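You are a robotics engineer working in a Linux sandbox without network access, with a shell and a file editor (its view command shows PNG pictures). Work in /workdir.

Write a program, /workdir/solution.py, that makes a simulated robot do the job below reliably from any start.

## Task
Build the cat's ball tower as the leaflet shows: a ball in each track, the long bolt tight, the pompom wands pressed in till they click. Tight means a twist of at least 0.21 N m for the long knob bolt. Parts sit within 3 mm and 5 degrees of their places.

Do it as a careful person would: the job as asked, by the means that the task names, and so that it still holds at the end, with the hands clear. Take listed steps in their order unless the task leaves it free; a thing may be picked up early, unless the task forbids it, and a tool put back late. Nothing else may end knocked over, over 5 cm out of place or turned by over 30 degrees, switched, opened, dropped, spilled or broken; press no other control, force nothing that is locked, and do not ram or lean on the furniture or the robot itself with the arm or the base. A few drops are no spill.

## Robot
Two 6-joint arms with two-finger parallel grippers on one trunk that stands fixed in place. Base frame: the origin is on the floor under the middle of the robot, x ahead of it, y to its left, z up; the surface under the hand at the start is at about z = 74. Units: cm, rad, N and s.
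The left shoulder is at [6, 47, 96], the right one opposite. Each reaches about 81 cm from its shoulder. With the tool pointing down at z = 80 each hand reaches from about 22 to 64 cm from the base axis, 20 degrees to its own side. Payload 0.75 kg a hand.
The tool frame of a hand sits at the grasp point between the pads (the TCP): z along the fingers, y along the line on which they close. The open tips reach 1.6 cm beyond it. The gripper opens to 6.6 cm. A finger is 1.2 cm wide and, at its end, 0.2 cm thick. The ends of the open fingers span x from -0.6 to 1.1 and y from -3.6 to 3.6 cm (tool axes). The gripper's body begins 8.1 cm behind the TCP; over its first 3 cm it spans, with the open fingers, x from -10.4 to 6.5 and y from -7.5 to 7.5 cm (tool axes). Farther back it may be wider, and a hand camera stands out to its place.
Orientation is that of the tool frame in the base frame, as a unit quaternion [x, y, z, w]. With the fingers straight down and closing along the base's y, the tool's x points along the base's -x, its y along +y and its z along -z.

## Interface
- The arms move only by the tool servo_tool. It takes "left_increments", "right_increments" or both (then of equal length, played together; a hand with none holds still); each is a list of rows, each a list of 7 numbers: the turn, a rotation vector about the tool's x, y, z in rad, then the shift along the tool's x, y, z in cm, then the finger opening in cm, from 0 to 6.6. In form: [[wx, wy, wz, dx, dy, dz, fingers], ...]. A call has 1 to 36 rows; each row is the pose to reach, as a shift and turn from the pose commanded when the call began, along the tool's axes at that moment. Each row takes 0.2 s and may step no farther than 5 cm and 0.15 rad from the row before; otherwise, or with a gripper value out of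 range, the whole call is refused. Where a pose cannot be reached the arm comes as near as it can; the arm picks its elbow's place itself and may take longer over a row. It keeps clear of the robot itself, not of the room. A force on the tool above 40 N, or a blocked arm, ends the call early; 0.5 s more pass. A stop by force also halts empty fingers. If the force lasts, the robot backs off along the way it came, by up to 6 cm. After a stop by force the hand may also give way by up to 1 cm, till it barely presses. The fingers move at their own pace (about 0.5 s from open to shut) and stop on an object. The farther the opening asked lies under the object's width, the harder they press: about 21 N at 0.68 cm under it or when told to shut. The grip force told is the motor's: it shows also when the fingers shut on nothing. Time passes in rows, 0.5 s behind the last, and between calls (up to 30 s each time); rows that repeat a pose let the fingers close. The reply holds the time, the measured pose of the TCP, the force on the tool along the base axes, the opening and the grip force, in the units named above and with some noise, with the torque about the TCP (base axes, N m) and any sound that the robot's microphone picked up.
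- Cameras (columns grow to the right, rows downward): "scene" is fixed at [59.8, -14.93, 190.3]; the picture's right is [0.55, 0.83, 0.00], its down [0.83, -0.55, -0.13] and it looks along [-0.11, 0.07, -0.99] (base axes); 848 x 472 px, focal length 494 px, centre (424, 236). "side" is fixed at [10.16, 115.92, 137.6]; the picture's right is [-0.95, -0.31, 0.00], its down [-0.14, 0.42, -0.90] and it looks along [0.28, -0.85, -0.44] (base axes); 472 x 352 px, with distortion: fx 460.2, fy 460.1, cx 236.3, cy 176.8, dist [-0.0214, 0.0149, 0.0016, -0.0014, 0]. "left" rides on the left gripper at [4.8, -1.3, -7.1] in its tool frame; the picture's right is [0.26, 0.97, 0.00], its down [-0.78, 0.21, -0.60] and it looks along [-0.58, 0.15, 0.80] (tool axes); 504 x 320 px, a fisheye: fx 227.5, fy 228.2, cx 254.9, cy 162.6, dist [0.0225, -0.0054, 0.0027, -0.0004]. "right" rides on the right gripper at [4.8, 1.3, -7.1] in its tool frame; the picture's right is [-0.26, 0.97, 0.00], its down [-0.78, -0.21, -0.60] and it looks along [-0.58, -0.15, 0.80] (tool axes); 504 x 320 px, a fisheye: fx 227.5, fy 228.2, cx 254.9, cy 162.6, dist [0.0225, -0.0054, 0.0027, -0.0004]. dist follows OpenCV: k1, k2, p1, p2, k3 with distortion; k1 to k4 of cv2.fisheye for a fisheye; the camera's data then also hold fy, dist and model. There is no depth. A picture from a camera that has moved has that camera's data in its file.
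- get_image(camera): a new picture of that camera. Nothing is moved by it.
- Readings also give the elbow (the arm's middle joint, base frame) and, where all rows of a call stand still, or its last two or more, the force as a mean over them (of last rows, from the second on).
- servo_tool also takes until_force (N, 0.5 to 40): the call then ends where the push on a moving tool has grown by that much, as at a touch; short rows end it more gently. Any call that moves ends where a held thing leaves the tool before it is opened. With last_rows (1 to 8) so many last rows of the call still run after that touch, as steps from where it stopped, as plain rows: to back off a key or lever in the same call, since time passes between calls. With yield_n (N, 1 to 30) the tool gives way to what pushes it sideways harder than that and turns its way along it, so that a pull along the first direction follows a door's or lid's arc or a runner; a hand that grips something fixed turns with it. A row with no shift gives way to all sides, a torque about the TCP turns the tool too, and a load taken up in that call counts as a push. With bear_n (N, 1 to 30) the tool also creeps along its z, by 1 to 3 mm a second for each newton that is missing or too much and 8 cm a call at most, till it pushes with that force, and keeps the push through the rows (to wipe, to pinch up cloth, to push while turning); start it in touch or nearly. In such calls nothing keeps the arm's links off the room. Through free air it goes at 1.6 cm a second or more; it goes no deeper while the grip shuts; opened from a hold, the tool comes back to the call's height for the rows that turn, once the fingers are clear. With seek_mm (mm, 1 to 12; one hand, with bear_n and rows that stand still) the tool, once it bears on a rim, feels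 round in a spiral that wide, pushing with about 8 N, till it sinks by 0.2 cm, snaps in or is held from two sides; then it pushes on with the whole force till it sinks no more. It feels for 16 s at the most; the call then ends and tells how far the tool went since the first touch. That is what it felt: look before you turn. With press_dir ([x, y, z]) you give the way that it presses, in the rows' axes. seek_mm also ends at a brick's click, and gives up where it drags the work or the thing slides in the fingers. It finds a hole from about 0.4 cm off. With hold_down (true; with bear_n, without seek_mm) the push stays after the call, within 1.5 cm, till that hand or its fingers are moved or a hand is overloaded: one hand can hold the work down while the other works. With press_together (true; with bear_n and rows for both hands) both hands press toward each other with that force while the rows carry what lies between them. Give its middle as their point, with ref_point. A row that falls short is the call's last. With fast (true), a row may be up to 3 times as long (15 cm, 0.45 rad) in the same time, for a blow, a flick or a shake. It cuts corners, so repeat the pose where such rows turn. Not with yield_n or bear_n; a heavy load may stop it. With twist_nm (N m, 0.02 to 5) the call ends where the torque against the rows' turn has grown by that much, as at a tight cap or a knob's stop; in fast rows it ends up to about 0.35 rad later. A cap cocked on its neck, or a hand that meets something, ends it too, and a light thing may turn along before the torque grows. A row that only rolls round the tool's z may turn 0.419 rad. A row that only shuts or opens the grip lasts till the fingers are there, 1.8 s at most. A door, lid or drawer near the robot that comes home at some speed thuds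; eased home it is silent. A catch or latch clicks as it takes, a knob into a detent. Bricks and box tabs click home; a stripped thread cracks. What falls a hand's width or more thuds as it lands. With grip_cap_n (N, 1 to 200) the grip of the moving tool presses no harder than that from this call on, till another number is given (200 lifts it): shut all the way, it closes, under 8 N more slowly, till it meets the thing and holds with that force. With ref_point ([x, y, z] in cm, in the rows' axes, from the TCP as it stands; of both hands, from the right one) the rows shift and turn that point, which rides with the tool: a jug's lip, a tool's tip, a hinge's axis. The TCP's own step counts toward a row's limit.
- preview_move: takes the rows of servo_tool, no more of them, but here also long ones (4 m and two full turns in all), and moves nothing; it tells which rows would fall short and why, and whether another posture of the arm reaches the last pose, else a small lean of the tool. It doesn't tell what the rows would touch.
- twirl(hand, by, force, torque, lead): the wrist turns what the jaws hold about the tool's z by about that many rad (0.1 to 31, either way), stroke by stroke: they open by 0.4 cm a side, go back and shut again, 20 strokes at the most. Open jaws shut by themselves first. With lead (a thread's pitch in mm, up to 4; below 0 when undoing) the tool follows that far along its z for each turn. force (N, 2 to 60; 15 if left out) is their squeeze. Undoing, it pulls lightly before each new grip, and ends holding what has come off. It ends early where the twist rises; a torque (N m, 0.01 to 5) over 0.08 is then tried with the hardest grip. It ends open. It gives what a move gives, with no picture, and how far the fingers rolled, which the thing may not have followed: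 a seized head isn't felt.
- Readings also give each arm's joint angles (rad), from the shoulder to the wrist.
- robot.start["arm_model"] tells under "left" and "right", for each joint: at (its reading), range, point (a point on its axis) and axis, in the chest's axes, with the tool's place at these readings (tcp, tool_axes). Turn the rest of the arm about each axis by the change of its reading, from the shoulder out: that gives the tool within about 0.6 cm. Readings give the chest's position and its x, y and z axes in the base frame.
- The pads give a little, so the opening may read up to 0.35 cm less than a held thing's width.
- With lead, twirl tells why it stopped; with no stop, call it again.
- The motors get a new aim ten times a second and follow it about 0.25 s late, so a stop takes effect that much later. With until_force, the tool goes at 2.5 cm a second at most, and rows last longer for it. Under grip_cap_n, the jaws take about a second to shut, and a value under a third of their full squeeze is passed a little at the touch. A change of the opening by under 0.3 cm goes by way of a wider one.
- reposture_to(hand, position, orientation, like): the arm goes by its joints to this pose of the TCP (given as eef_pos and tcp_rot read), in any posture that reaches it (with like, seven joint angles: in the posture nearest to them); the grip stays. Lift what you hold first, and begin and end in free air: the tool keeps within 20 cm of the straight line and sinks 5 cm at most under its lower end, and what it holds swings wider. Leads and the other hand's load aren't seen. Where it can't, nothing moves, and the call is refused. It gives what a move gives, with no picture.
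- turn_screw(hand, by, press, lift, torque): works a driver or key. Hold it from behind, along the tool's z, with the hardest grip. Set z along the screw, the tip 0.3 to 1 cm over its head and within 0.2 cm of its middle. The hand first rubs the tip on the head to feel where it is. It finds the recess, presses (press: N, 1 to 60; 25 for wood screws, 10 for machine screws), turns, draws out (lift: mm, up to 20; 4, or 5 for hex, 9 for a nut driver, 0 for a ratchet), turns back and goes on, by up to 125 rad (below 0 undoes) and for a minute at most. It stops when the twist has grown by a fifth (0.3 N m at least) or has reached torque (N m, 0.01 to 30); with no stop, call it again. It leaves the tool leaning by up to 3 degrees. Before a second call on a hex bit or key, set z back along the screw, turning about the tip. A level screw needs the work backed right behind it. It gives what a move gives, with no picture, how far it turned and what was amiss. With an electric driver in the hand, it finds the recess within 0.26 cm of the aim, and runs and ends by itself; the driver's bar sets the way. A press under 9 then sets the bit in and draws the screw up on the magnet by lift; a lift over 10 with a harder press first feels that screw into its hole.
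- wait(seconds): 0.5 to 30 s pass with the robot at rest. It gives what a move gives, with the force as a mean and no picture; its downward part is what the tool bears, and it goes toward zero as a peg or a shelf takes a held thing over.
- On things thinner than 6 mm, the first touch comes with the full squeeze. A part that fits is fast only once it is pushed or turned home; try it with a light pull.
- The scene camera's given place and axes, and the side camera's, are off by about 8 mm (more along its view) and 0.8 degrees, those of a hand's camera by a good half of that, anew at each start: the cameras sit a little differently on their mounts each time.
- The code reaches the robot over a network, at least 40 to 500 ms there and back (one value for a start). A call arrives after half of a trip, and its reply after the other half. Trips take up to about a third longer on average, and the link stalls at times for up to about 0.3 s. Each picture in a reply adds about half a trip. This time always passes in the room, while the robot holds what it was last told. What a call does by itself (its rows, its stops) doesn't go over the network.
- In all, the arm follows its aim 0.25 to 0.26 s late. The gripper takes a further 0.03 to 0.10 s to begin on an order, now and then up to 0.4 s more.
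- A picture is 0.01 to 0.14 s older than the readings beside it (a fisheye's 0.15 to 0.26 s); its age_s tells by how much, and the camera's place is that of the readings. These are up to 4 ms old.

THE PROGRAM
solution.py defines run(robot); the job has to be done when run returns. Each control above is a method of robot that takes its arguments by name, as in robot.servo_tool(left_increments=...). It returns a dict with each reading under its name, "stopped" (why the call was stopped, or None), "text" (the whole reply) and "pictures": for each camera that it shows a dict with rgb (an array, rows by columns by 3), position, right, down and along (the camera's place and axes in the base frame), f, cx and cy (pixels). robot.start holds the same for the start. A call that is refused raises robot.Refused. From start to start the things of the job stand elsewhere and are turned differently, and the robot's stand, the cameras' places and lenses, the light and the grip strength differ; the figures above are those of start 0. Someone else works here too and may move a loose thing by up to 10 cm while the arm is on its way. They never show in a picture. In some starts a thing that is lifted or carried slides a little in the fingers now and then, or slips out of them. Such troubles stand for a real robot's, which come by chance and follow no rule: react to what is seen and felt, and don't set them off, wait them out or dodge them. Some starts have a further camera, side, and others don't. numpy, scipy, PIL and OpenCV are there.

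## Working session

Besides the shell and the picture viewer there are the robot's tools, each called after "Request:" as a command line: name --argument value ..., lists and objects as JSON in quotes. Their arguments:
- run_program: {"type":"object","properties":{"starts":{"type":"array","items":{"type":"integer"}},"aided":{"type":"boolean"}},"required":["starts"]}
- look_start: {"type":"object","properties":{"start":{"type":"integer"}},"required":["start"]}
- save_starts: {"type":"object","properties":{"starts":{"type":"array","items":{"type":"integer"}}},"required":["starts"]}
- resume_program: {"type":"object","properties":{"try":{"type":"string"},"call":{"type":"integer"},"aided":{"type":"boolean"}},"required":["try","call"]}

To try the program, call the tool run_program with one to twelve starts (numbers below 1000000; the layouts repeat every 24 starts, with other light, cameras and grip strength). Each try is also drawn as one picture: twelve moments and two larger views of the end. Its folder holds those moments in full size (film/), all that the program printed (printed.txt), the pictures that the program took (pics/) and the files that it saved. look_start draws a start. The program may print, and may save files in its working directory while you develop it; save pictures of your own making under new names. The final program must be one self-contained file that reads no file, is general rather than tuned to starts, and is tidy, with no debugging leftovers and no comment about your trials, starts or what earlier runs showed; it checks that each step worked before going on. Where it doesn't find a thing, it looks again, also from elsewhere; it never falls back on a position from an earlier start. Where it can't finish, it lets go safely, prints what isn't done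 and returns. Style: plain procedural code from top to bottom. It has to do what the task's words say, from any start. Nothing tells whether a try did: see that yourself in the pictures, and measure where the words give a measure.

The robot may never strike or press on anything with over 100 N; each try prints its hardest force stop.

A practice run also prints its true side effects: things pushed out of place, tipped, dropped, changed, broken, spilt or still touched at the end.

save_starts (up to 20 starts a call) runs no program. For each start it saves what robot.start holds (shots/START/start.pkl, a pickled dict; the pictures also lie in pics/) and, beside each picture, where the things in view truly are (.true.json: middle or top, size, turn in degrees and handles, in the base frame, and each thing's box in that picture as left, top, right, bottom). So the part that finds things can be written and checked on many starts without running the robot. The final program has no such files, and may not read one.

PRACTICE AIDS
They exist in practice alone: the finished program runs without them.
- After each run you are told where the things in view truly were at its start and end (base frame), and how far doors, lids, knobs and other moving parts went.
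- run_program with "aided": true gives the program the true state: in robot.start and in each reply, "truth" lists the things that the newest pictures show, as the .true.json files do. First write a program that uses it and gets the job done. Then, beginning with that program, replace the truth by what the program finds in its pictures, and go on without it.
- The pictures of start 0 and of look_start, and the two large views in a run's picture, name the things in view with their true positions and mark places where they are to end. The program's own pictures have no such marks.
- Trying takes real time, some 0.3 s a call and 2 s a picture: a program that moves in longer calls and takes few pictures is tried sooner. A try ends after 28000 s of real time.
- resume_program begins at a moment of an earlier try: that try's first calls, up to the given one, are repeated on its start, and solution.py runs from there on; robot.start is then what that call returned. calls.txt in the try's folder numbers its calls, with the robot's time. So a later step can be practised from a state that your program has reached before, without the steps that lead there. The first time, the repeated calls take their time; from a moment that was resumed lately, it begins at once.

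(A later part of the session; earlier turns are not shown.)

Request:
run_program --starts '[181,172,183,184,169,177,182,189,185,175,168,188]'

```text
start 181: the program ran to its end; ended at 1641 s after 920 calls; force stops 0; side effects: none; picture: runs/021_start181/film.png
truly, at the start (base frame, cm): ball tower base middle [46.7, -26.2, 75.4], turned -93.0 degrees; wide ball track middle [51.5, 7.8, 75.9], turned -90.0 degrees; narrow ball track middle [53.0, -61.3, 75.9], turned -90.0 degrees; tower roof middle [36.5, -48.8, 76.7], turned -90.0 degrees; tower post middle [27.2, 1.2, 76.4], turned -119.0 degrees; tower post middle [27.8, -20.8, 76.4], turned 27.0 degrees; tower post middle [38.6, -3.0, 77.3], turned -164.0 degrees; tower post middle [37.6, 25.5, 76.4], turned -143.0 degrees; tower post middle [38.6, 15.0, 75.7], turned 153.0 degrees; tower post middle [30.2, 19.9, 76.4], turned 120.0 degrees; tower post middle [27.6, -16.4, 76.4], turned 93.0 degrees; tower post middle [29.0, 24.5, 76.4], turned 51.0 degrees; tower post middle [31.8, -21.6, 76.4], turned -17.0 degrees; cat ball middle [60.5, -9.8, 76.7], turned 93.0 degrees; cat ball middle [45.5, -6.1, 76.7], turned 10.0 degrees; cat ball middle [37.0, -9.1, 76.7], turned 158.0 degrees
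truly, at the end (base frame, cm): ball tower base middle [46.6, -26.3, 75.4], turned -93.0 degrees; wide ball track middle [46.6, -26.3, 80.8], turned 146.0 degrees; narrow ball track middle [46.7, -26.3, 85.8], turned -93.0 degrees; tower roof middle [46.7, -26.2, 91.6], turned -93.0 degrees; tower post middle [49.1, -26.4, 83.3], turned 159.0 degrees; tower post middle [49.0, -26.4, 78.3], turned -66.0 degrees; tower post middle [45.5, -24.2, 78.3], turned 117.0 degrees; tower post middle [45.6, -24.1, 88.3], turned -142.0 degrees; tower post middle [45.3, -28.3, 83.3], turned 20.0 degrees; tower post middle [49.1, -26.4, 88.3], turned -57.0 degrees; tower post middle [45.3, -28.3, 78.3], turned 41.0 degrees; tower post middle [45.4, -28.2, 88.3], turned 2.0 degrees; tower post middle [45.6, -24.1, 83.3], turned 29.0 degrees; cat ball middle [51.9, -18.7, 77.1], turned 130.0 degrees; cat ball middle [42.6, -32.3, 82.1], turned 4.0 degrees; cat ball middle [50.1, -20.8, 87.0], turned 144.0 degrees
The tower is built.
19 1

start 172: the program ran to its end; ended at 1662 s after 1070 calls; force stops 0; side effects: none; picture: runs/021_start172/film.png
truly, at the start (base frame, cm): ball tower base middle [46.3, -26.7, 75.4], turned -88.0 degrees; wide ball track middle [51.5, 7.8, 75.9], turned -90.0 degrees; narrow ball track middle [53.0, -61.3, 75.9], turned -90.0 degrees; tower roof middle [36.5, -48.8, 76.7], turned -90.0 degrees; tower post middle [29.0, 25.8, 76.4], turned -11.0 degrees; tower post middle [26.1, -13.9, 76.4], turned 144.0 degrees; tower post middle [26.6, -5.7, 76.4], turned 50.0 degrees; tower post middle [25.6, -0.4, 76.4], turned -86.0 degrees; tower post middle [61.3, -15.3, 76.4], turned 91.0 degrees; tower post middle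 [33.4, 14.2, 77.3], turned -38.0 degrees; tower post middle [30.0, -20.6, 76.4], turned -32.0 degrees; tower post middle [37.7, 24.4, 76.4], turned -162.0 degrees; tower post middle [26.0, -24.2, 76.4], turned 137.0 degrees; cat ball middle [40.9, -11.1, 76.7], turned -93.0 degrees; cat ball middle [40.1, 3.5, 76.7], turned 143.0 degrees; cat ball middle [42.8, -5.0, 76.7], turned 9.0 degrees
truly, at the end (base frame, cm): ball tower base middle [46.2, -26.7, 75.4], turned -88.0 degrees; wide ball track middle [46.3, -26.8, 80.8], turned 152.0 degrees; narrow ball track middle [46.3, -26.7, 85.8], turned 31.0 degrees; tower roof middle [46.3, -26.6, 91.5], turned -90.0 degrees; tower post middle [45.1, -28.8, 88.2], turned 79.0 degrees; tower post middle [48.7, -26.7, 83.3], turned 76.0 degrees; tower post middle [45.0, -24.7, 83.3], turned -79.0 degrees; tower post middle [45.1, -28.9, 83.3], turned -156.0 degrees; tower post middle [48.7, -26.7, 78.3], turned 151.0 degrees; tower post middle [48.7, -26.7, 88.2], turned -58.0 degrees; tower post middle [45.1, -28.9, 78.3], turned -58.0 degrees; tower post middle [45.1, -24.6, 88.2], turned -138.0 degrees; tower post middle [45.0, -24.7, 78.3], turned 0.0 degrees; cat ball middle [51.2, -19.0, 77.1], turned -118.0 degrees; cat ball middle [42.8, -33.0, 82.1], turned 99.0 degrees; cat ball middle [44.4, -32.1, 87.1], turned 32.0 degrees
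The tower is built.
19 9

start 183: the program ran to its end; ended at 1662 s after 981 calls; force stops 0; side effects: none; picture: runs/021_start183/film.png
truly, at the start (base frame, cm): ball tower base middle [47.5, -16.0, 75.4], turned -90.0 degrees; wide ball track middle [51.5, 17.8, 75.9], turned -90.0 degrees; narrow ball track middle [50.7, -56.7, 75.9], turned 89.0 degrees; tower roof middle [36.5, -38.8, 76.7], turned -90.0 degrees; tower post middle [29.4, -4.1, 76.4], turned -63.0 degrees; tower post middle [24.9, -1.1, 76.4], turned 68.0 degrees; tower post middle [27.1, 15.1, 76.4], turned 2.0 degrees; tower post middle [28.5, -14.0, 76.4], turned -160.0 degrees; tower post middle [31.8, 37.4, 76.4], turned -126.0 degrees; tower post middle [28.0, 29.4, 76.4], turned 34.0 degrees; tower post middle [32.1, 32.2, 76.4], turned -4.0 degrees; tower post middle [32.4, -13.2, 76.4], turned 113.0 degrees; tower post middle [46.8, 0.8, 77.3], turned -116.0 degrees; cat ball middle [61.9, 0.8, 76.7], turned -75.0 degrees; cat ball middle [31.6, -19.3, 75.8], turned 30.0 degrees; cat ball middle [35.8, 1.9, 76.7], turned -41.0 degrees
truly, at the end (base frame, cm): ball tower base middle [47.4, -16.1, 75.4], turned -90.0 degrees; wide ball track middle [47.4, -16.2, 80.8], turned 149.0 degrees; narrow ball track middle [47.4, -16.2, 85.8], turned 149.0 degrees; tower roof middle [47.5, -16.1, 91.6], turned -92.0 degrees; tower post middle [46.2, -18.2, 78.3], turned -95.0 degrees; tower post middle [49.8, -16.2, 83.3], turned -29.0 degrees; tower post middle [46.2, -18.2, 83.3], turned -8.0 degrees; tower post middle [46.2, -14.0, 78.3], turned 8.0 degrees; tower post middle [46.2, -18.2, 88.3], turned 17.0 degrees; tower post middle [49.9, -16.2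, 88.3], turned -12.0 degrees; tower post middle [46.3, -14.0, 88.3], turned 162.0 degrees; tower post middle [46.3, -14.1, 83.3], turned 141.0 degrees; tower post middle [49.8, -16.1, 78.3], turned -107.0 degrees; cat ball middle [42.9, -8.2, 77.1], turned -102.0 degrees; cat ball middle [44.3, -22.5, 82.1], turned 52.0 degrees; cat ball middle [49.9, -21.4, 87.1], turned 103.0 degrees
The tower is built.
19 4

start 184: the program ran to its end; ended at 1173 s after 674 calls; force stops 0; side effects: tower toy1 is still touched; picture: runs/021_start184/film.png
truly, at the start (base frame, cm): ball tower base middle [57.5, -16.0, 75.4], turned -90.0 degrees; wide ball track middle [61.5, 17.8, 75.9], turned -90.0 degrees; narrow ball track middle [63.0, -51.3, 75.9], turned -90.0 degrees; tower roof middle [46.5, -38.8, 76.7], turned -90.0 degrees; tower post middle [35.7, 18.3, 76.4], turned 146.0 degrees; tower post middle [37.4, 9.2, 76.4], turned 6.0 degrees; tower post middle [40.4, 1.6, 77.3], turned -71.0 degrees; tower post middle [38.6, -22.3, 76.4], turned 44.0 degrees; tower post middle [46.2, 32.8, 76.4], turned -109.0 degrees; tower post middle [40.2, -3.4, 76.4], turned 118.0 degrees; tower post middle [40.0, -9.8, 76.4], turned -50.0 degrees; tower post middle [42.9, -22.6, 76.4], turned 65.0 degrees; tower post middle [42.4, 32.1, 76.4], turned -62.0 degrees; cat ball middle [57.6, 2.2, 76.7], turned 4.0 degrees; cat ball middle [54.0, 26.9, 76.7], turned 82.0 degrees; cat ball middle [46.6, 2.6, 76.7], turned 176.0 degrees
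truly, at the end (base frame, cm): ball tower base middle [57.5, -16.0, 75.4], turned -90.0 degrees; wide ball track middle [57.5, -16.0, 80.8], turned -89.0 degrees; narrow ball track middle [57.5, -16.1, 85.8], turned 31.0 degrees; tower roof middle [57.4, -16.5, 91.5], turned 32.0 degrees; tower post middle [56.3, -14.2, 88.3], turned -153.0 degrees; tower post middle [38.6, -22.3, 76.4], turned 44.0 degrees; tower post middle [59.9, -16.2, 88.3], turned -152.0 degrees; cat ball middle [52.8, -24.0, 77.1], turned 33.0 degrees; cat ball middle [50.4, -17.1, 82.1], turned -42.0 degrees; cat ball middle [54.5, -21.5, 87.1], turned -160.0 degrees; long knob bolt middle [73.1, -35.8, 75.0], turned -172.0 degrees; pompom wand middle [61.8, -69.3, 78.8], turned -123.0 degrees; pompom wand middle [1.5, -20.8, 84.4], turned 23.0 degrees; pompom wand middle [46.1, -50.3, 79.7], turned -87.0 degrees
Not done, as the roof does not sit in its place. Still to be fitted: 1 x roof, 3 x wand, 1 x bolt.
14 15

start 169: the program ran to its end; ended at 1365 s after 883 calls; force stops 0; side effects: none; picture: runs/021_start169/film.png
truly, at the start (base frame, cm): ball tower base middle [52.5, -1.0, 75.4], turned -90.0 degrees; wide ball track middle [55.8, 31.8, 75.9], turned 0.0 degrees; narrow ball track middle [56.4, -36.5, 75.9], turned -94.0 degrees; tower roof middle [40.8, -22.9, 76.7], turned -94.0 degrees; tower post middle [32.1, 23.6, 76.4], turned -24.0 degrees; tower post middle [52.6, 47.4, 76.4], turned 177.0 degrees; tower post middle [34.6, 16.6, 77.3], turned -135.0 degrees; tower post middle [36.5, 22.8, 77.3], turned 147.0 degrees; tower post middle [33.0, -10.4, 76.4], turned 60.0 degrees; tower post middle [41.5, 19.2, 77.3], turned 13.0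 degrees; tower post middle [55.3, 18.9, 77.3], turned -23.0 degrees; tower post middle [30.6, 35.3, 76.4], turned 23.0 degrees; tower post middle [32.4, 8.2, 76.4], turned 89.0 degrees; cat ball middle [63.5, 17.3, 76.9], turned 90.0 degrees; cat ball middle [44.2, 14.6, 76.7], turned -179.0 degrees; cat ball middle [35.0, 3.4, 75.8], turned 158.0 degrees
truly, at the end (base frame, cm): ball tower base middle [52.5, -1.0, 75.4], turned -90.0 degrees; wide ball track middle [52.5, -1.0, 80.8], turned -90.0 degrees; narrow ball track middle [52.5, -1.0, 85.8], turned -90.0 degrees; tower roof middle [52.5, -1.0, 91.6], turned 29.0 degrees; tower post middle [51.3, 1.1, 88.3], turned 33.0 degrees; tower post middle [51.3, -3.1, 88.3], turned 83.0 degrees; tower post middle [51.3, 1.1, 83.3], turned -88.0 degrees; tower post middle [54.9, -1.0, 88.3], turned -105.0 degrees; tower post middle [51.3, 1.1, 78.3], turned 117.0 degrees; tower post middle [55.0, -1.0, 83.3], turned 81.0 degrees; tower post middle [51.3, -3.1, 78.3], turned -4.0 degrees; tower post middle [51.3, -3.1, 83.3], turned 68.0 degrees; tower post middle [54.9, -1.0, 78.3], turned 26.0 degrees; cat ball middle [48.4, 5.7, 82.1], turned 59.0 degrees; cat ball middle [48.0, 7.1, 77.1], turned 159.0 degrees; cat ball middle [49.4, 4.2, 87.0], turned 155.0 degrees
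The tower is built.
19 2

start 177: the program ran to its end; ended at 1670 s after 938 calls; force stops 0; side effects: none; picture: runs/021_start177/film.png
truly, at the start (base frame, cm): ball tower base middle [52.5, -21.0, 75.4], turned -90.0 degrees; wide ball track middle [56.5, 12.8, 75.9], turned -90.0 degrees; narrow ball track middle [58.0, -56.3, 75.9], turned -90.0 degrees; tower roof middle [41.5, -43.8, 76.7], turned -90.0 degrees; tower post middle [57.5, -1.8, 77.3], turned -157.0 degrees; tower post middle [40.2, 5.7, 77.3], turned -32.0 degrees; tower post middle [33.8, -1.4, 77.3], turned 179.0 degrees; tower post middle [59.2, -8.8, 74.8], turned 31.0 degrees; tower post middle [31.0, 11.4, 76.4], turned 43.0 degrees; tower post middle [32.5, 18.7, 76.4], turned -121.0 degrees; tower post middle [38.2, 9.8, 77.3], turned 106.0 degrees; tower post middle [38.7, 27.5, 76.4], turned -84.0 degrees; tower post middle [39.7, 0.0, 77.3], turned -58.0 degrees; cat ball middle [33.4, -10.4, 75.8], turned 33.0 degrees; cat ball middle [52.3, -1.0, 76.7], turned 134.0 degrees; cat ball middle [45.8, -4.6, 76.7], turned -13.0 degrees
truly, at the end (base frame, cm): ball tower base middle [52.4, -21.1, 75.4], turned -90.0 degrees; wide ball track middle [52.5, -21.0, 80.8], turned -91.0 degrees; narrow ball track middle [52.4, -21.0, 85.8], turned -89.0 degrees; tower roof middle [52.5, -21.1, 91.6], turned -89.0 degrees; tower post middle [51.2, -18.9, 78.3], turned 149.0 degrees; tower post middle [51.3, -23.1, 83.3], turned -37.0 degrees; tower post middle [54.9, -21.0, 83.3], turned 132.0 degrees; tower post middle [54.9, -21.0, 78.3], turned -64.0 degrees; tower post middle [51.2, -19.0, 83.3], turned -44.0 degrees; tower post middle [51.2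, -19.0, 88.3], turned -139.0 degrees; tower post middle [54.9, -21.0, 88.3], turned 88.0 degrees; tower post middle [51.3, -23.2, 88.3], turned 127.0 degrees; tower post middle [51.2, -23.1, 78.3], turned -25.0 degrees; cat ball middle [49.6, -26.8, 87.1], turned 23.0 degrees; cat ball middle [47.8, -29.0, 77.1], turned 147.0 degrees; cat ball middle [48.7, -27.9, 82.1], turned 24.0 degrees
The tower is built.
19 2

start 182: the program ran to its end; ended at 1417 s after 900 calls; force stops 0; side effects: none; picture: runs/021_start182/film.png
truly, at the start (base frame, cm): ball tower base middle [52.5, -11.0, 75.4], turned -90.0 degrees; wide ball track middle [58.4, 22.7, 75.9], turned -90.0 degrees; narrow ball track middle [58.0, -46.3, 75.9], turned -90.0 degrees; tower roof middle [41.5, -33.8, 76.7], turned -90.0 degrees; tower post middle [45.5, 18.1, 75.7], turned 6.0 degrees; tower post middle [36.6, -6.1, 76.4], turned -132.0 degrees; tower post middle [32.7, 23.9, 76.4], turned 56.0 degrees; tower post middle [35.8, -10.5, 76.4], turned 124.0 degrees; tower post middle [42.9, 5.3, 77.3], turned -170.0 degrees; tower post middle [37.1, 22.5, 77.3], turned 19.0 degrees; tower post middle [36.0, 40.8, 76.4], turned -67.0 degrees; tower post middle [35.6, 14.5, 77.3], turned 39.0 degrees; tower post middle [30.5, 11.3, 76.4], turned -73.0 degrees; cat ball middle [35.2, 1.5, 75.8], turned 16.0 degrees; cat ball middle [44.1, 10.3, 76.7], turned 52.0 degrees; cat ball middle [60.8, 5.3, 76.7], turned -84.0 degrees
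truly, at the end (base frame, cm): ball tower base middle [52.5, -11.0, 75.4], turned -90.0 degrees; wide ball track middle [52.5, -11.0, 80.8], turned 149.0 degrees; narrow ball track middle [52.6, -11.0, 85.8], turned -92.0 degrees; tower roof middle [52.6, -11.0, 91.5], turned 27.0 degrees; tower post middle [55.0, -11.1, 88.3], turned 35.0 degrees; tower post middle [51.3, -8.9, 78.3], turned 170.0 degrees; tower post middle [51.3, -13.0, 88.3], turned 52.0 degrees; tower post middle [54.9, -11.1, 83.3], turned 163.0 degrees; tower post middle [54.9, -11.1, 78.3], turned 130.0 degrees; tower post middle [51.3, -13.0, 83.3], turned -4.0 degrees; tower post middle [51.5, -8.9, 88.2], turned 174.0 degrees; tower post middle [51.4, -8.9, 83.3], turned -11.0 degrees; tower post middle [51.2, -13.1, 78.3], turned -94.0 degrees; cat ball middle [54.5, -16.4, 87.1], turned 153.0 degrees; cat ball middle [49.0, -4.7, 82.1], turned 27.0 degrees; cat ball middle [47.8, -3.0, 77.1], turned -115.0 degrees
The tower is built.
19 1

start 189: the program ran to its end; ended at 1539 s after 986 calls; force stops 0; side effects: none; picture: runs/021_start189/film.png
truly, at the start (base frame, cm): ball tower base middle [52.5, -16.0, 75.4], turned -90.0 degrees; wide ball track middle [54.2, 16.1, 75.9], turned 0.0 degrees; narrow ball track middle [58.0, -51.3, 75.9], turned -90.0 degrees; tower roof middle [41.5, -38.8, 76.7], turned -90.0 degrees; tower post middle [43.0, 38.1, 76.4], turned -9.0 degrees; tower post middle [42.0, 34.0, 76.4], turned 34.0 degrees; tower post middle [44.5, 32.3, 74.8], turned 31.0 degrees; tower post middle [40.7, 5.7, 77.3], turned -9.0 degrees; tower post middle [37.6, 33.9, 76.4], turned -60.0 degrees; tower post middle [31.1, 4.4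, 74.8], turned 155.0 degrees; tower post middle [69.3, 8.6, 76.4], turned -112.0 degrees; tower post middle [32.1, 32.9, 76.4], turned 126.0 degrees; tower post middle [34.7, -7.9, 76.4], turned -157.0 degrees; cat ball middle [62.4, -0.8, 76.7], turned -8.0 degrees; cat ball middle [56.0, 2.3, 76.9], turned 90.0 degrees; cat ball middle [31.8, 22.0, 75.8], turned -91.0 degrees
truly, at the end (base frame, cm): ball tower base middle [52.5, -16.0, 75.4], turned -90.0 degrees; wide ball track middle [52.5, -16.0, 80.8], turned 28.0 degrees; narrow ball track middle [52.5, -16.0, 85.8], turned -94.0 degrees; tower roof middle [52.5, -16.0, 91.6], turned 26.0 degrees; tower post middle [51.4, -13.8, 88.3], turned -16.0 degrees; tower post middle [54.9, -16.1, 88.3], turned 123.0 degrees; tower post middle [51.2, -18.0, 83.3], turned -171.0 degrees; tower post middle [54.8, -16.1, 78.3], turned -52.0 degrees; tower post middle [54.9, -16.1, 83.3], turned -172.0 degrees; tower post middle [51.2, -18.1, 78.3], turned 56.0 degrees; tower post middle [51.1, -17.9, 88.3], turned 171.0 degrees; tower post middle [51.4, -13.9, 83.3], turned -36.0 degrees; tower post middle [51.3, -13.9, 78.3], turned 126.0 degrees; cat ball middle [48.0, -24.1, 77.1], turned 0.0 degrees; cat ball middle [49.7, -8.9, 82.1], turned 85.0 degrees; cat ball middle [55.1, -10.8, 87.1], turned 122.0 degrees
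The tower is built.
19 2

start 185: the program ran to its end; ended at 1666 s after 970 calls; force stops 0; side effects: none; picture: runs/021_start185/film.png
truly, at the start (base frame, cm): ball tower base middle [47.5, -21.0, 75.4], turned -90.0 degrees; wide ball track middle [51.5, 12.8, 75.9], turned -90.0 degrees; narrow ball track middle [53.0, -56.3, 75.9], turned -90.0 degrees; tower roof middle [36.5, -43.8, 76.7], turned -90.0 degrees; tower post middle [32.6, 30.1, 76.4], turned -171.0 degrees; tower post middle [39.4, 20.3, 77.3], turned -88.0 degrees; tower post middle [34.8, 19.5, 77.3], turned 127.0 degrees; tower post middle [53.3, -0.3, 77.3], turned -146.0 degrees; tower post middle [37.3, 9.0, 77.3], turned 144.0 degrees; tower post middle [35.1, 1.9, 77.3], turned -23.0 degrees; tower post middle [27.5, 23.1, 76.4], turned 177.0 degrees; tower post middle [60.6, -4.4, 77.3], turned 175.0 degrees; tower post middle [42.4, -1.4, 77.3], turned -118.0 degrees; cat ball middle [30.7, -12.5, 75.8], turned 88.0 degrees; cat ball middle [30.1, -22.4, 75.8], turned 162.0 degrees; cat ball middle [30.9, -28.8, 75.8], turned 118.0 degrees
truly, at the end (base frame, cm): ball tower base middle [47.3, -21.1, 75.4], turned -90.0 degrees; wide ball track middle [47.3, -21.1, 80.8], turned -90.0 degrees; narrow ball track middle [47.3, -21.1, 85.8], turned -90.0 degrees; tower roof middle [47.3, -21.1, 91.6], turned -90.0 degrees; tower post middle [46.1, -23.2, 88.3], turned -29.0 degrees; tower post middle [46.0, -23.2, 83.3], turned -114.0 degrees; tower post middle [49.7, -21.1, 88.3], turned 163.0 degrees; tower post middle [46.1, -19.0, 78.3], turned 157.0 degrees; tower post middle [46.0, -19.0, 83.3], turned 67.0 degrees; tower post middle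 [49.7, -21.1, 83.3], turned -40.0 degrees; tower post middle [46.1, -19.0, 88.3], turned 100.0 degrees; tower post middle [49.7, -21.1, 78.3], turned -122.0 degrees; tower post middle [46.0, -23.2, 78.3], turned -84.0 degrees; cat ball middle [46.5, -27.3, 87.1], turned -11.0 degrees; cat ball middle [50.7, -14.4, 82.1], turned -153.0 degrees; cat ball middle [52.6, -13.5, 77.1], turned 107.0 degrees
The tower is built.
19 4

start 175: the program ran to its end; ended at 1605 s after 853 calls; force stops 0; side effects: none; picture: runs/021_start175/film.png
truly, at the start (base frame, cm): ball tower base middle [52.5, -1.0, 75.4], turned -90.0 degrees; wide ball track middle [56.5, 32.8, 75.9], turned -90.0 degrees; narrow ball track middle [58.0, -36.3, 75.9], turned -90.0 degrees; tower roof middle [38.5, -23.7, 76.7], turned -107.0 degrees; tower post middle [52.7, 46.8, 76.4], turned 118.0 degrees; tower post middle [66.9, 20.5, 77.3], turned -142.0 degrees; tower post middle [30.7, 35.3, 76.4], turned 27.0 degrees; tower post middle [35.0, 9.3, 76.4], turned -129.0 degrees; tower post middle [41.8, 22.6, 77.3], turned -177.0 degrees; tower post middle [46.9, 13.0, 76.4], turned 14.0 degrees; tower post middle [43.1, 14.2, 77.3], turned -111.0 degrees; tower post middle [36.4, 23.2, 77.3], turned 23.0 degrees; tower post middle [40.5, 47.5, 76.4], turned 112.0 degrees; cat ball middle [48.5, 17.3, 76.9], turned -10.0 degrees; cat ball middle [37.3, 14.0, 76.7], turned 95.0 degrees; cat ball middle [35.0, -2.6, 75.8], turned 45.0 degrees
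truly, at the end (base frame, cm): ball tower base middle [52.4, -1.3, 75.4], turned -91.0 degrees; wide ball track middle [52.4, -1.2, 80.8], turned 147.0 degrees; narrow ball track middle [52.4, -1.2, 85.8], turned -93.0 degrees; tower roof middle [52.3, -1.2, 91.5], turned 27.0 degrees; tower post middle [51.1, -3.3, 78.3], turned -4.0 degrees; tower post middle [54.8, -1.4, 78.3], turned -177.0 degrees; tower post middle [51.0, -3.2, 88.3], turned 117.0 degrees; tower post middle [51.2, 0.9, 78.3], turned -154.0 degrees; tower post middle [54.8, -1.3, 83.3], turned -82.0 degrees; tower post middle [51.1, -3.2, 83.3], turned 30.0 degrees; tower post middle [51.3, 0.9, 83.3], turned -148.0 degrees; tower post middle [54.8, -1.3, 88.3], turned 96.0 degrees; tower post middle [51.2, 0.9, 88.2], turned -13.0 degrees; cat ball middle [47.8, 6.8, 77.1], turned 47.0 degrees; cat ball middle [50.8, 4.9, 87.0], turned 159.0 degrees; cat ball middle [48.4, -7.2, 82.1], turned 82.0 degrees
The tower is built.
19 0

start 168: the program ran to its end; ended at 1436 s after 902 calls; force stops 0; side effects: none; picture: runs/021_start168/film.png
truly, at the start (base frame, cm): ball tower base middle [52.5, -6.0, 75.4], turned -90.0 degrees; wide ball track middle [56.5, 27.8, 75.9], turned -90.0 degrees; narrow ball track middle [58.8, -41.2, 75.9], turned -89.0 degrees; tower roof middle [38.9, -29.2, 76.7], turned -2.0 degrees; tower post middle [42.4, 43.0, 76.4], turned 97.0 degrees; tower post middle [32.3, 15.6, 76.4], turned -65.0 degrees; tower post middle [31.3, 20.0, 76.4], turned -11.0 degrees; tower post middle [38.5, 31.9, 77.3], turned 90.0 degrees; tower post middle [36.1, -10.0, 76.4], turned -161.0 degrees; tower post middle [37.4, 43.6, 76.4],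 turned -148.0 degrees; tower post middle [30.8, 32.0, 76.4], turned 21.0 degrees; tower post middle [39.0, 15.4, 77.3], turned -95.0 degrees; tower post middle [56.2, 15.5, 77.3], turned 101.0 degrees; cat ball middle [44.1, 9.7, 76.7], turned -35.0 degrees; cat ball middle [33.5, -3.8, 75.8], turned 175.0 degrees; cat ball middle [51.5, 11.4, 76.7], turned -94.0 degrees
truly, at the end (base frame, cm): ball tower base middle [52.5, -6.0, 75.4], turned -90.0 degrees; wide ball track middle [52.5, -6.0, 80.8], turned 149.0 degrees; narrow ball track middle [52.5, -6.0, 85.8], turned -93.0 degrees; tower roof middle [52.5, -6.0, 91.6], turned -93.0 degrees; tower post middle [51.4, -3.8, 88.3], turned -48.0 degrees; tower post middle [51.2, -8.0, 83.3], turned 172.0 degrees; tower post middle [51.2, -8.0, 88.3], turned -148.0 degrees; tower post middle [54.9, -6.1, 88.3], turned -28.0 degrees; cat ball middle [48.5, 0.4, 82.1], turned -108.0 degrees; cat ball middle [49.1, -10.6, 87.1], turned -178.0 degrees; cat ball middle [47.9, 2.2, 77.1], turned -126.0 degrees; long knob bolt middle [52.5, -6.0, 85.2], turned 134.0 degrees; pompom wand middle [54.8, -10.5, 95.9], turned 173.0 degrees; pompom wand middle [55.2, -1.8, 95.9], turned 30.0 degrees; pompom wand middle [47.5, -5.7, 95.9], turned 68.0 degrees
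The tower is built.
19 3

start 188: the program ran to its end; ended at 1468 s after 866 calls; force stops 0; side effects: none; picture: runs/021_start188/film.png
truly, at the start (base frame, cm): ball tower base middle [52.5, -1.0, 75.4], turned -90.0 degrees; wide ball track middle [56.5, 32.8, 75.9], turned -90.0 degrees; narrow ball track middle [58.0, -36.3, 75.9], turned -90.0 degrees; tower roof middle [37.2, -24.3, 76.7], turned 109.0 degrees; tower post middle [33.0, 48.4, 76.4], turned 153.0 degrees; tower post middle [37.4, -1.0, 76.4], turned 22.0 degrees; tower post middle [42.1, 9.6, 74.8], turned 4.0 degrees; tower post middle [36.7, 9.2, 76.4], turned 39.0 degrees; tower post middle [31.5, 37.4, 75.0], turned -74.0 degrees; tower post middle [36.9, 14.6, 77.3], turned 76.0 degrees; tower post middle [35.5, 3.6, 76.4], turned 174.0 degrees; tower post middle [32.1, 26.6, 76.4], turned -93.0 degrees; tower post middle [32.4, 10.7, 76.4], turned 77.0 degrees; cat ball middle [67.1, 18.0, 76.7], turned -110.0 degrees; cat ball middle [56.0, 17.3, 76.9], turned 90.0 degrees; cat ball middle [36.5, -8.3, 75.8], turned 163.0 degrees
truly, at the end (base frame, cm): ball tower base middle [52.5, -1.2, 75.4], turned -91.0 degrees; wide ball track middle [52.5, -1.1, 80.8], turned -92.0 degrees; narrow ball track middle [52.4, -1.1, 85.8], turned -92.0 degrees; tower roof middle [52.4, -1.2, 91.6], turned 28.0 degrees; tower post middle [54.8, -1.2, 88.3], turned 15.0 degrees; tower post middle [51.2, -3.2, 78.3], turned -21.0 degrees; tower post middle [51.2, -3.2, 88.3], turned -99.0 degrees; tower post middle [54.9, -1.2, 78.3], turned -3.0 degrees; tower post middle [51.3, 1.0, 88.3], turned 132.0 degrees; tower post middle [51.3, 1.0, 83.3], turned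 125.0 degrees; tower post middle [54.9, -1.2, 83.3], turned -160.0 degrees; tower post middle [51.2, -3.2, 83.3], turned -4.0 degrees; tower post middle [51.3, 0.9, 78.3], turned 14.0 degrees; cat ball middle [48.1, 6.9, 77.1], turned -140.0 degrees; cat ball middle [49.0, 4.3, 87.0], turned 78.0 degrees; cat ball middle [48.4, -7.7, 82.1], turned -180.0 degrees
The tower is built.
19 2
```

```bash
cd /workdir && grep -n -E "STATE|TROUBLE" runs/021_start184/log.txt | cut -c1-220 | head -80; ls runs/021_start184; wc -l src/*
```

```text
19:[15 41s] STATE 0
68:[50 89s] STATE 1
124:[85 138s] STATE 2
173:[119 185s] STATE 3
214:[144 235s] STATE 4
280:[194 308s] STATE 5
329:[230 359s] STATE 6
377:[264 403s] STATE 7
386:[268 416s] TROUBLE the post is not where it was seen 
461:[323 503s] STATE 8
522:[360 580s] STATE 9
567:[392 629s] STATE 10
639:[442 712s] STATE 11
713:[493 795s] STATE 12
721:[497 806s] TROUBLE the post is not where it was seen 
730:[502 818s] TROUBLE the post is not where it was seen 
749:[516 842s] TROUBLE the fingers missed the post 
769:[532 871s] TROUBLE the fingers missed the post 
777:[538 887s] TROUBLE the post is not where it was seen 
786:[543 901s] TROUBLE the post is not where it was seen 
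796:[549 917s] TROUBLE the post is not where it was seen 
806:[554 931s] TROUBLE the post is not where it was seen 
814:[558 942s] TROUBLE the post is not where it was seen 
825:[565 961s] TROUBLE the post is not where it was seen 
833:[569 976s] TROUBLE the post is not where it was seen 
842:[574 991s] TROUBLE the post is not where it was seen 
852:[578 1004s] TROUBLE the post is not where it was seen 
909:[616 1062s] STATE 13
947:[638 1107s] STATE 14
991:[672 1162s] TROUBLE the roof does not sit in its place 
992:[674 1173s] STATE end
calls.txt
film
film.png
fits.pkl
log.txt
looks.pkl
moves.pkl
pics
printed.txt
solution.py
states.pkl
   138 src/a_head.py
   324 src/b_arm.py
   425 src/c_vision.py
   143 src/d_find.py
   363 src/e_plan.py
   277 src/f_map.py
   354 src/g_hand.py
   468 src/h_fit.py
   129 src/k_main.py
    60 src/x0.py
    83 src/x1.py
    90 src/x2.py
    75 src/x3.py
    19 src/x4.py
     1 src/x5.py
    42 src/x6.py
    16 src/x7.py
    83 src/y_dev.py
  3090 total
```

```bash
cd /workdir && cat src/k_main.py
```

```text
# ---------------------------------------------------------------- the job

def farthest_first(points):
    tower = WORLD["tower"]
    shoulder = ARMS[nearest_hand(tower[:3, 3])]["shoulder"]
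    return sorted(points, key=lambda point: -length(apply(tower, point) - shoulder))


def leaflet_steps():
    """The parts in the leaflet's order, each with its place."""
    steps = []
    for floor, (below, above) in enumerate(zip(DISCS, DISCS[1:])):
        top = 5.0 * floor
        steps += [("post", pose(hole + (top + 1.5) * UP)) for hole in farthest_first(hole_places(below))]
        steps.append(("ball", pose([(HUB[below] + SHAPES[below][0][0] - RIM) / 2, 0, top - GROOVE + BALL])))
        steps.append((above, pose((top + 3.0 - SHAPES[above][0][1]) * UP)))
    roof = steps[-1][1][2, 3]
    steps.append(("bolt", pose((roof + 2.2) * UP)))
    return steps + [("wand", pose(hole + (roof + 1.2) * UP)) for hole in farthest_first(hole_places("roof"))]


def lay_bolt_aside(robot, place):
    """Moves the bolt to an open spot if it lies where the growing tower would get in the way of taking it."""
    hand = loaded_hand()
    if hand is None:
        if not things("loose", "bolt"):
            hunt(robot, "bolt")
        bolt, anyhow = things("loose", "bolt")[0], dict.fromkeys(HANDS, np.zeros(grasps("bolt").shape[:2]))
        now, later = (cheapest_way(bolt, anyhow, grown)[0] for grown in (False, True))
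        distance = length((apply(bolt["T"], BOLT_AXIS) - WORLD["tower"][:3, 3])[:, :2]).min()
        if np.isinf(now) or later < now + 4 and distance > 14.3:
            return
        hand = pick_up(robot, "bolt", anyhow)
    set_down(robot, hand, fitting_costs("bolt", place))


def fit_part(robot, kind, place):
    """Gets one part into its place, unless the last one that left the fingers has come to sit there."""
    action = {"post": fit_post, "ball": fit_ball, "bolt": fit_bolt, "wand": fit_wand}.get(kind, fit_disc_on_posts)
    there = WORLD["brought"] and not loaded_hand() and in_place(robot, kind, place)
    if not there and not action(robot, kind, place):
        raise Trouble(f"the {kind} does not sit in its place")
    WORLD.update(brought=False, viewpoints=[])
    SOUNDS.clear()
    add_to_tower(kind, place)


def back_off(robot):
    """Gets both hands out of whatever they are near."""
    for hand in empty_first():
        arm = ARMS[hand]
        if arm["load"] and arm["load"]["kind"] == "wand" and clicked():
            let_go(robot, hand)
        load = arm["load"]
        if not load and arm["opening"] < arm["gap"] + 0.1 and arm["gap"] < 6:
            fingers(robot, hand, arm["gap"] + 0.8, grip_cap_n=200)
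        if room_for(hand, arm["tool"][None], arm["gap"], load=load)[0] > 3:
            continue
        goals = np.array([drawn_back(arm["tool"], back) for back in (4, 7, 10)])
        goal = goals[np.minimum(room_for(hand, goals, arm["gap"]), 3).argmax()]
        if load:
            foot, top = underside(load["kind"], arm["tool"] @ load["grip"]), top_disc()["T"][:3, 3]
            goal = raised(arm["tool"], max(4, (top[2] + 5 - foot[2]) * (length((foot - top)[:2]) < 4)))
        glide(robot, hand, goal, 1.5)


def keep_trying(robot, action, *details, attempts=14):
    """Does one step, beginning anew with a fresh look after each mishap, and with a fresh grasp after two with one part."""
    mishaps_with_load = 0
    for attempt in range(attempts):
        try:
            if attempt:
                back_off(robot)
            if things("built"):
                survey(robot)
            if loaded_hand() and mishaps_with_load % 2 == 0:
                set_down(robot, loaded_hand())
                survey(robot)
            if not loaded_hand():
                mishaps_with_load = 0
            return action(robot, *details)
        except MISHAPS as mishap:
            note("TROUBLE", mishap, "" if isinstance(mishap, Trouble) else traceback.format_exc())  # dev
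            DEV["troubles"].append(str(mishap))  # dev
            if len(DEV["troubles"]) > DEV["patience"]: raise  # dev
            last, mishaps_with_load = mishap, mishaps_with_load + 1
    raise last


def clear_hands(robot):
    """Puts down what is still held and takes both arms away from the work."""
    for attempt in range(4):
        try:
            if attempt or loaded_hand():
                back_off(robot)
            for hand in empty_first():
                if ARMS[hand]["load"]:
                    set_down(robot, hand)
                park(robot, hand)
            return
        except MISHAPS as mishap:
            print(f"Clearing the hands: {mishap}")


def run(robot):
    robot = Spy(robot); DEV["truth"] = robot.truth  # dev
    set_up_arms(robot)
    try:
        keep_trying(robot, find_base)
        keep_trying(robot, find_holder)
        steps = leaflet_steps()
        for kind, place in steps:
            if kind == "wide" or not things("built", "post"):
                with suppress(*MISHAPS):
                    keep_trying(robot, lay_bolt_aside, dict(steps)["bolt"], attempts=3)
            keep_state(len(things("built")) - 1)  # dev
            keep_trying(robot, fit_part, kind, place)
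            if kind == "bolt":
                keep_state("tighten")  # dev
                keep_trying(robot, tighten_bolt, place)
        print("The tower is built.")
    except MISHAPS as mishap:
        missing = {kind: count - len(things("built", kind)) for kind, count in COUNTS.items() if kind != "base"}
        parts = ", ".join(f"{count} x {kind}" for kind, count in missing.items() if count)
        print(f"Not done, as {mishap}. Still to be fitted: {parts}.")
    clear_hands(robot)
    keep_state("end"); print(len(things("built")) - 1, len(DEV["troubles"]))  # dev
```

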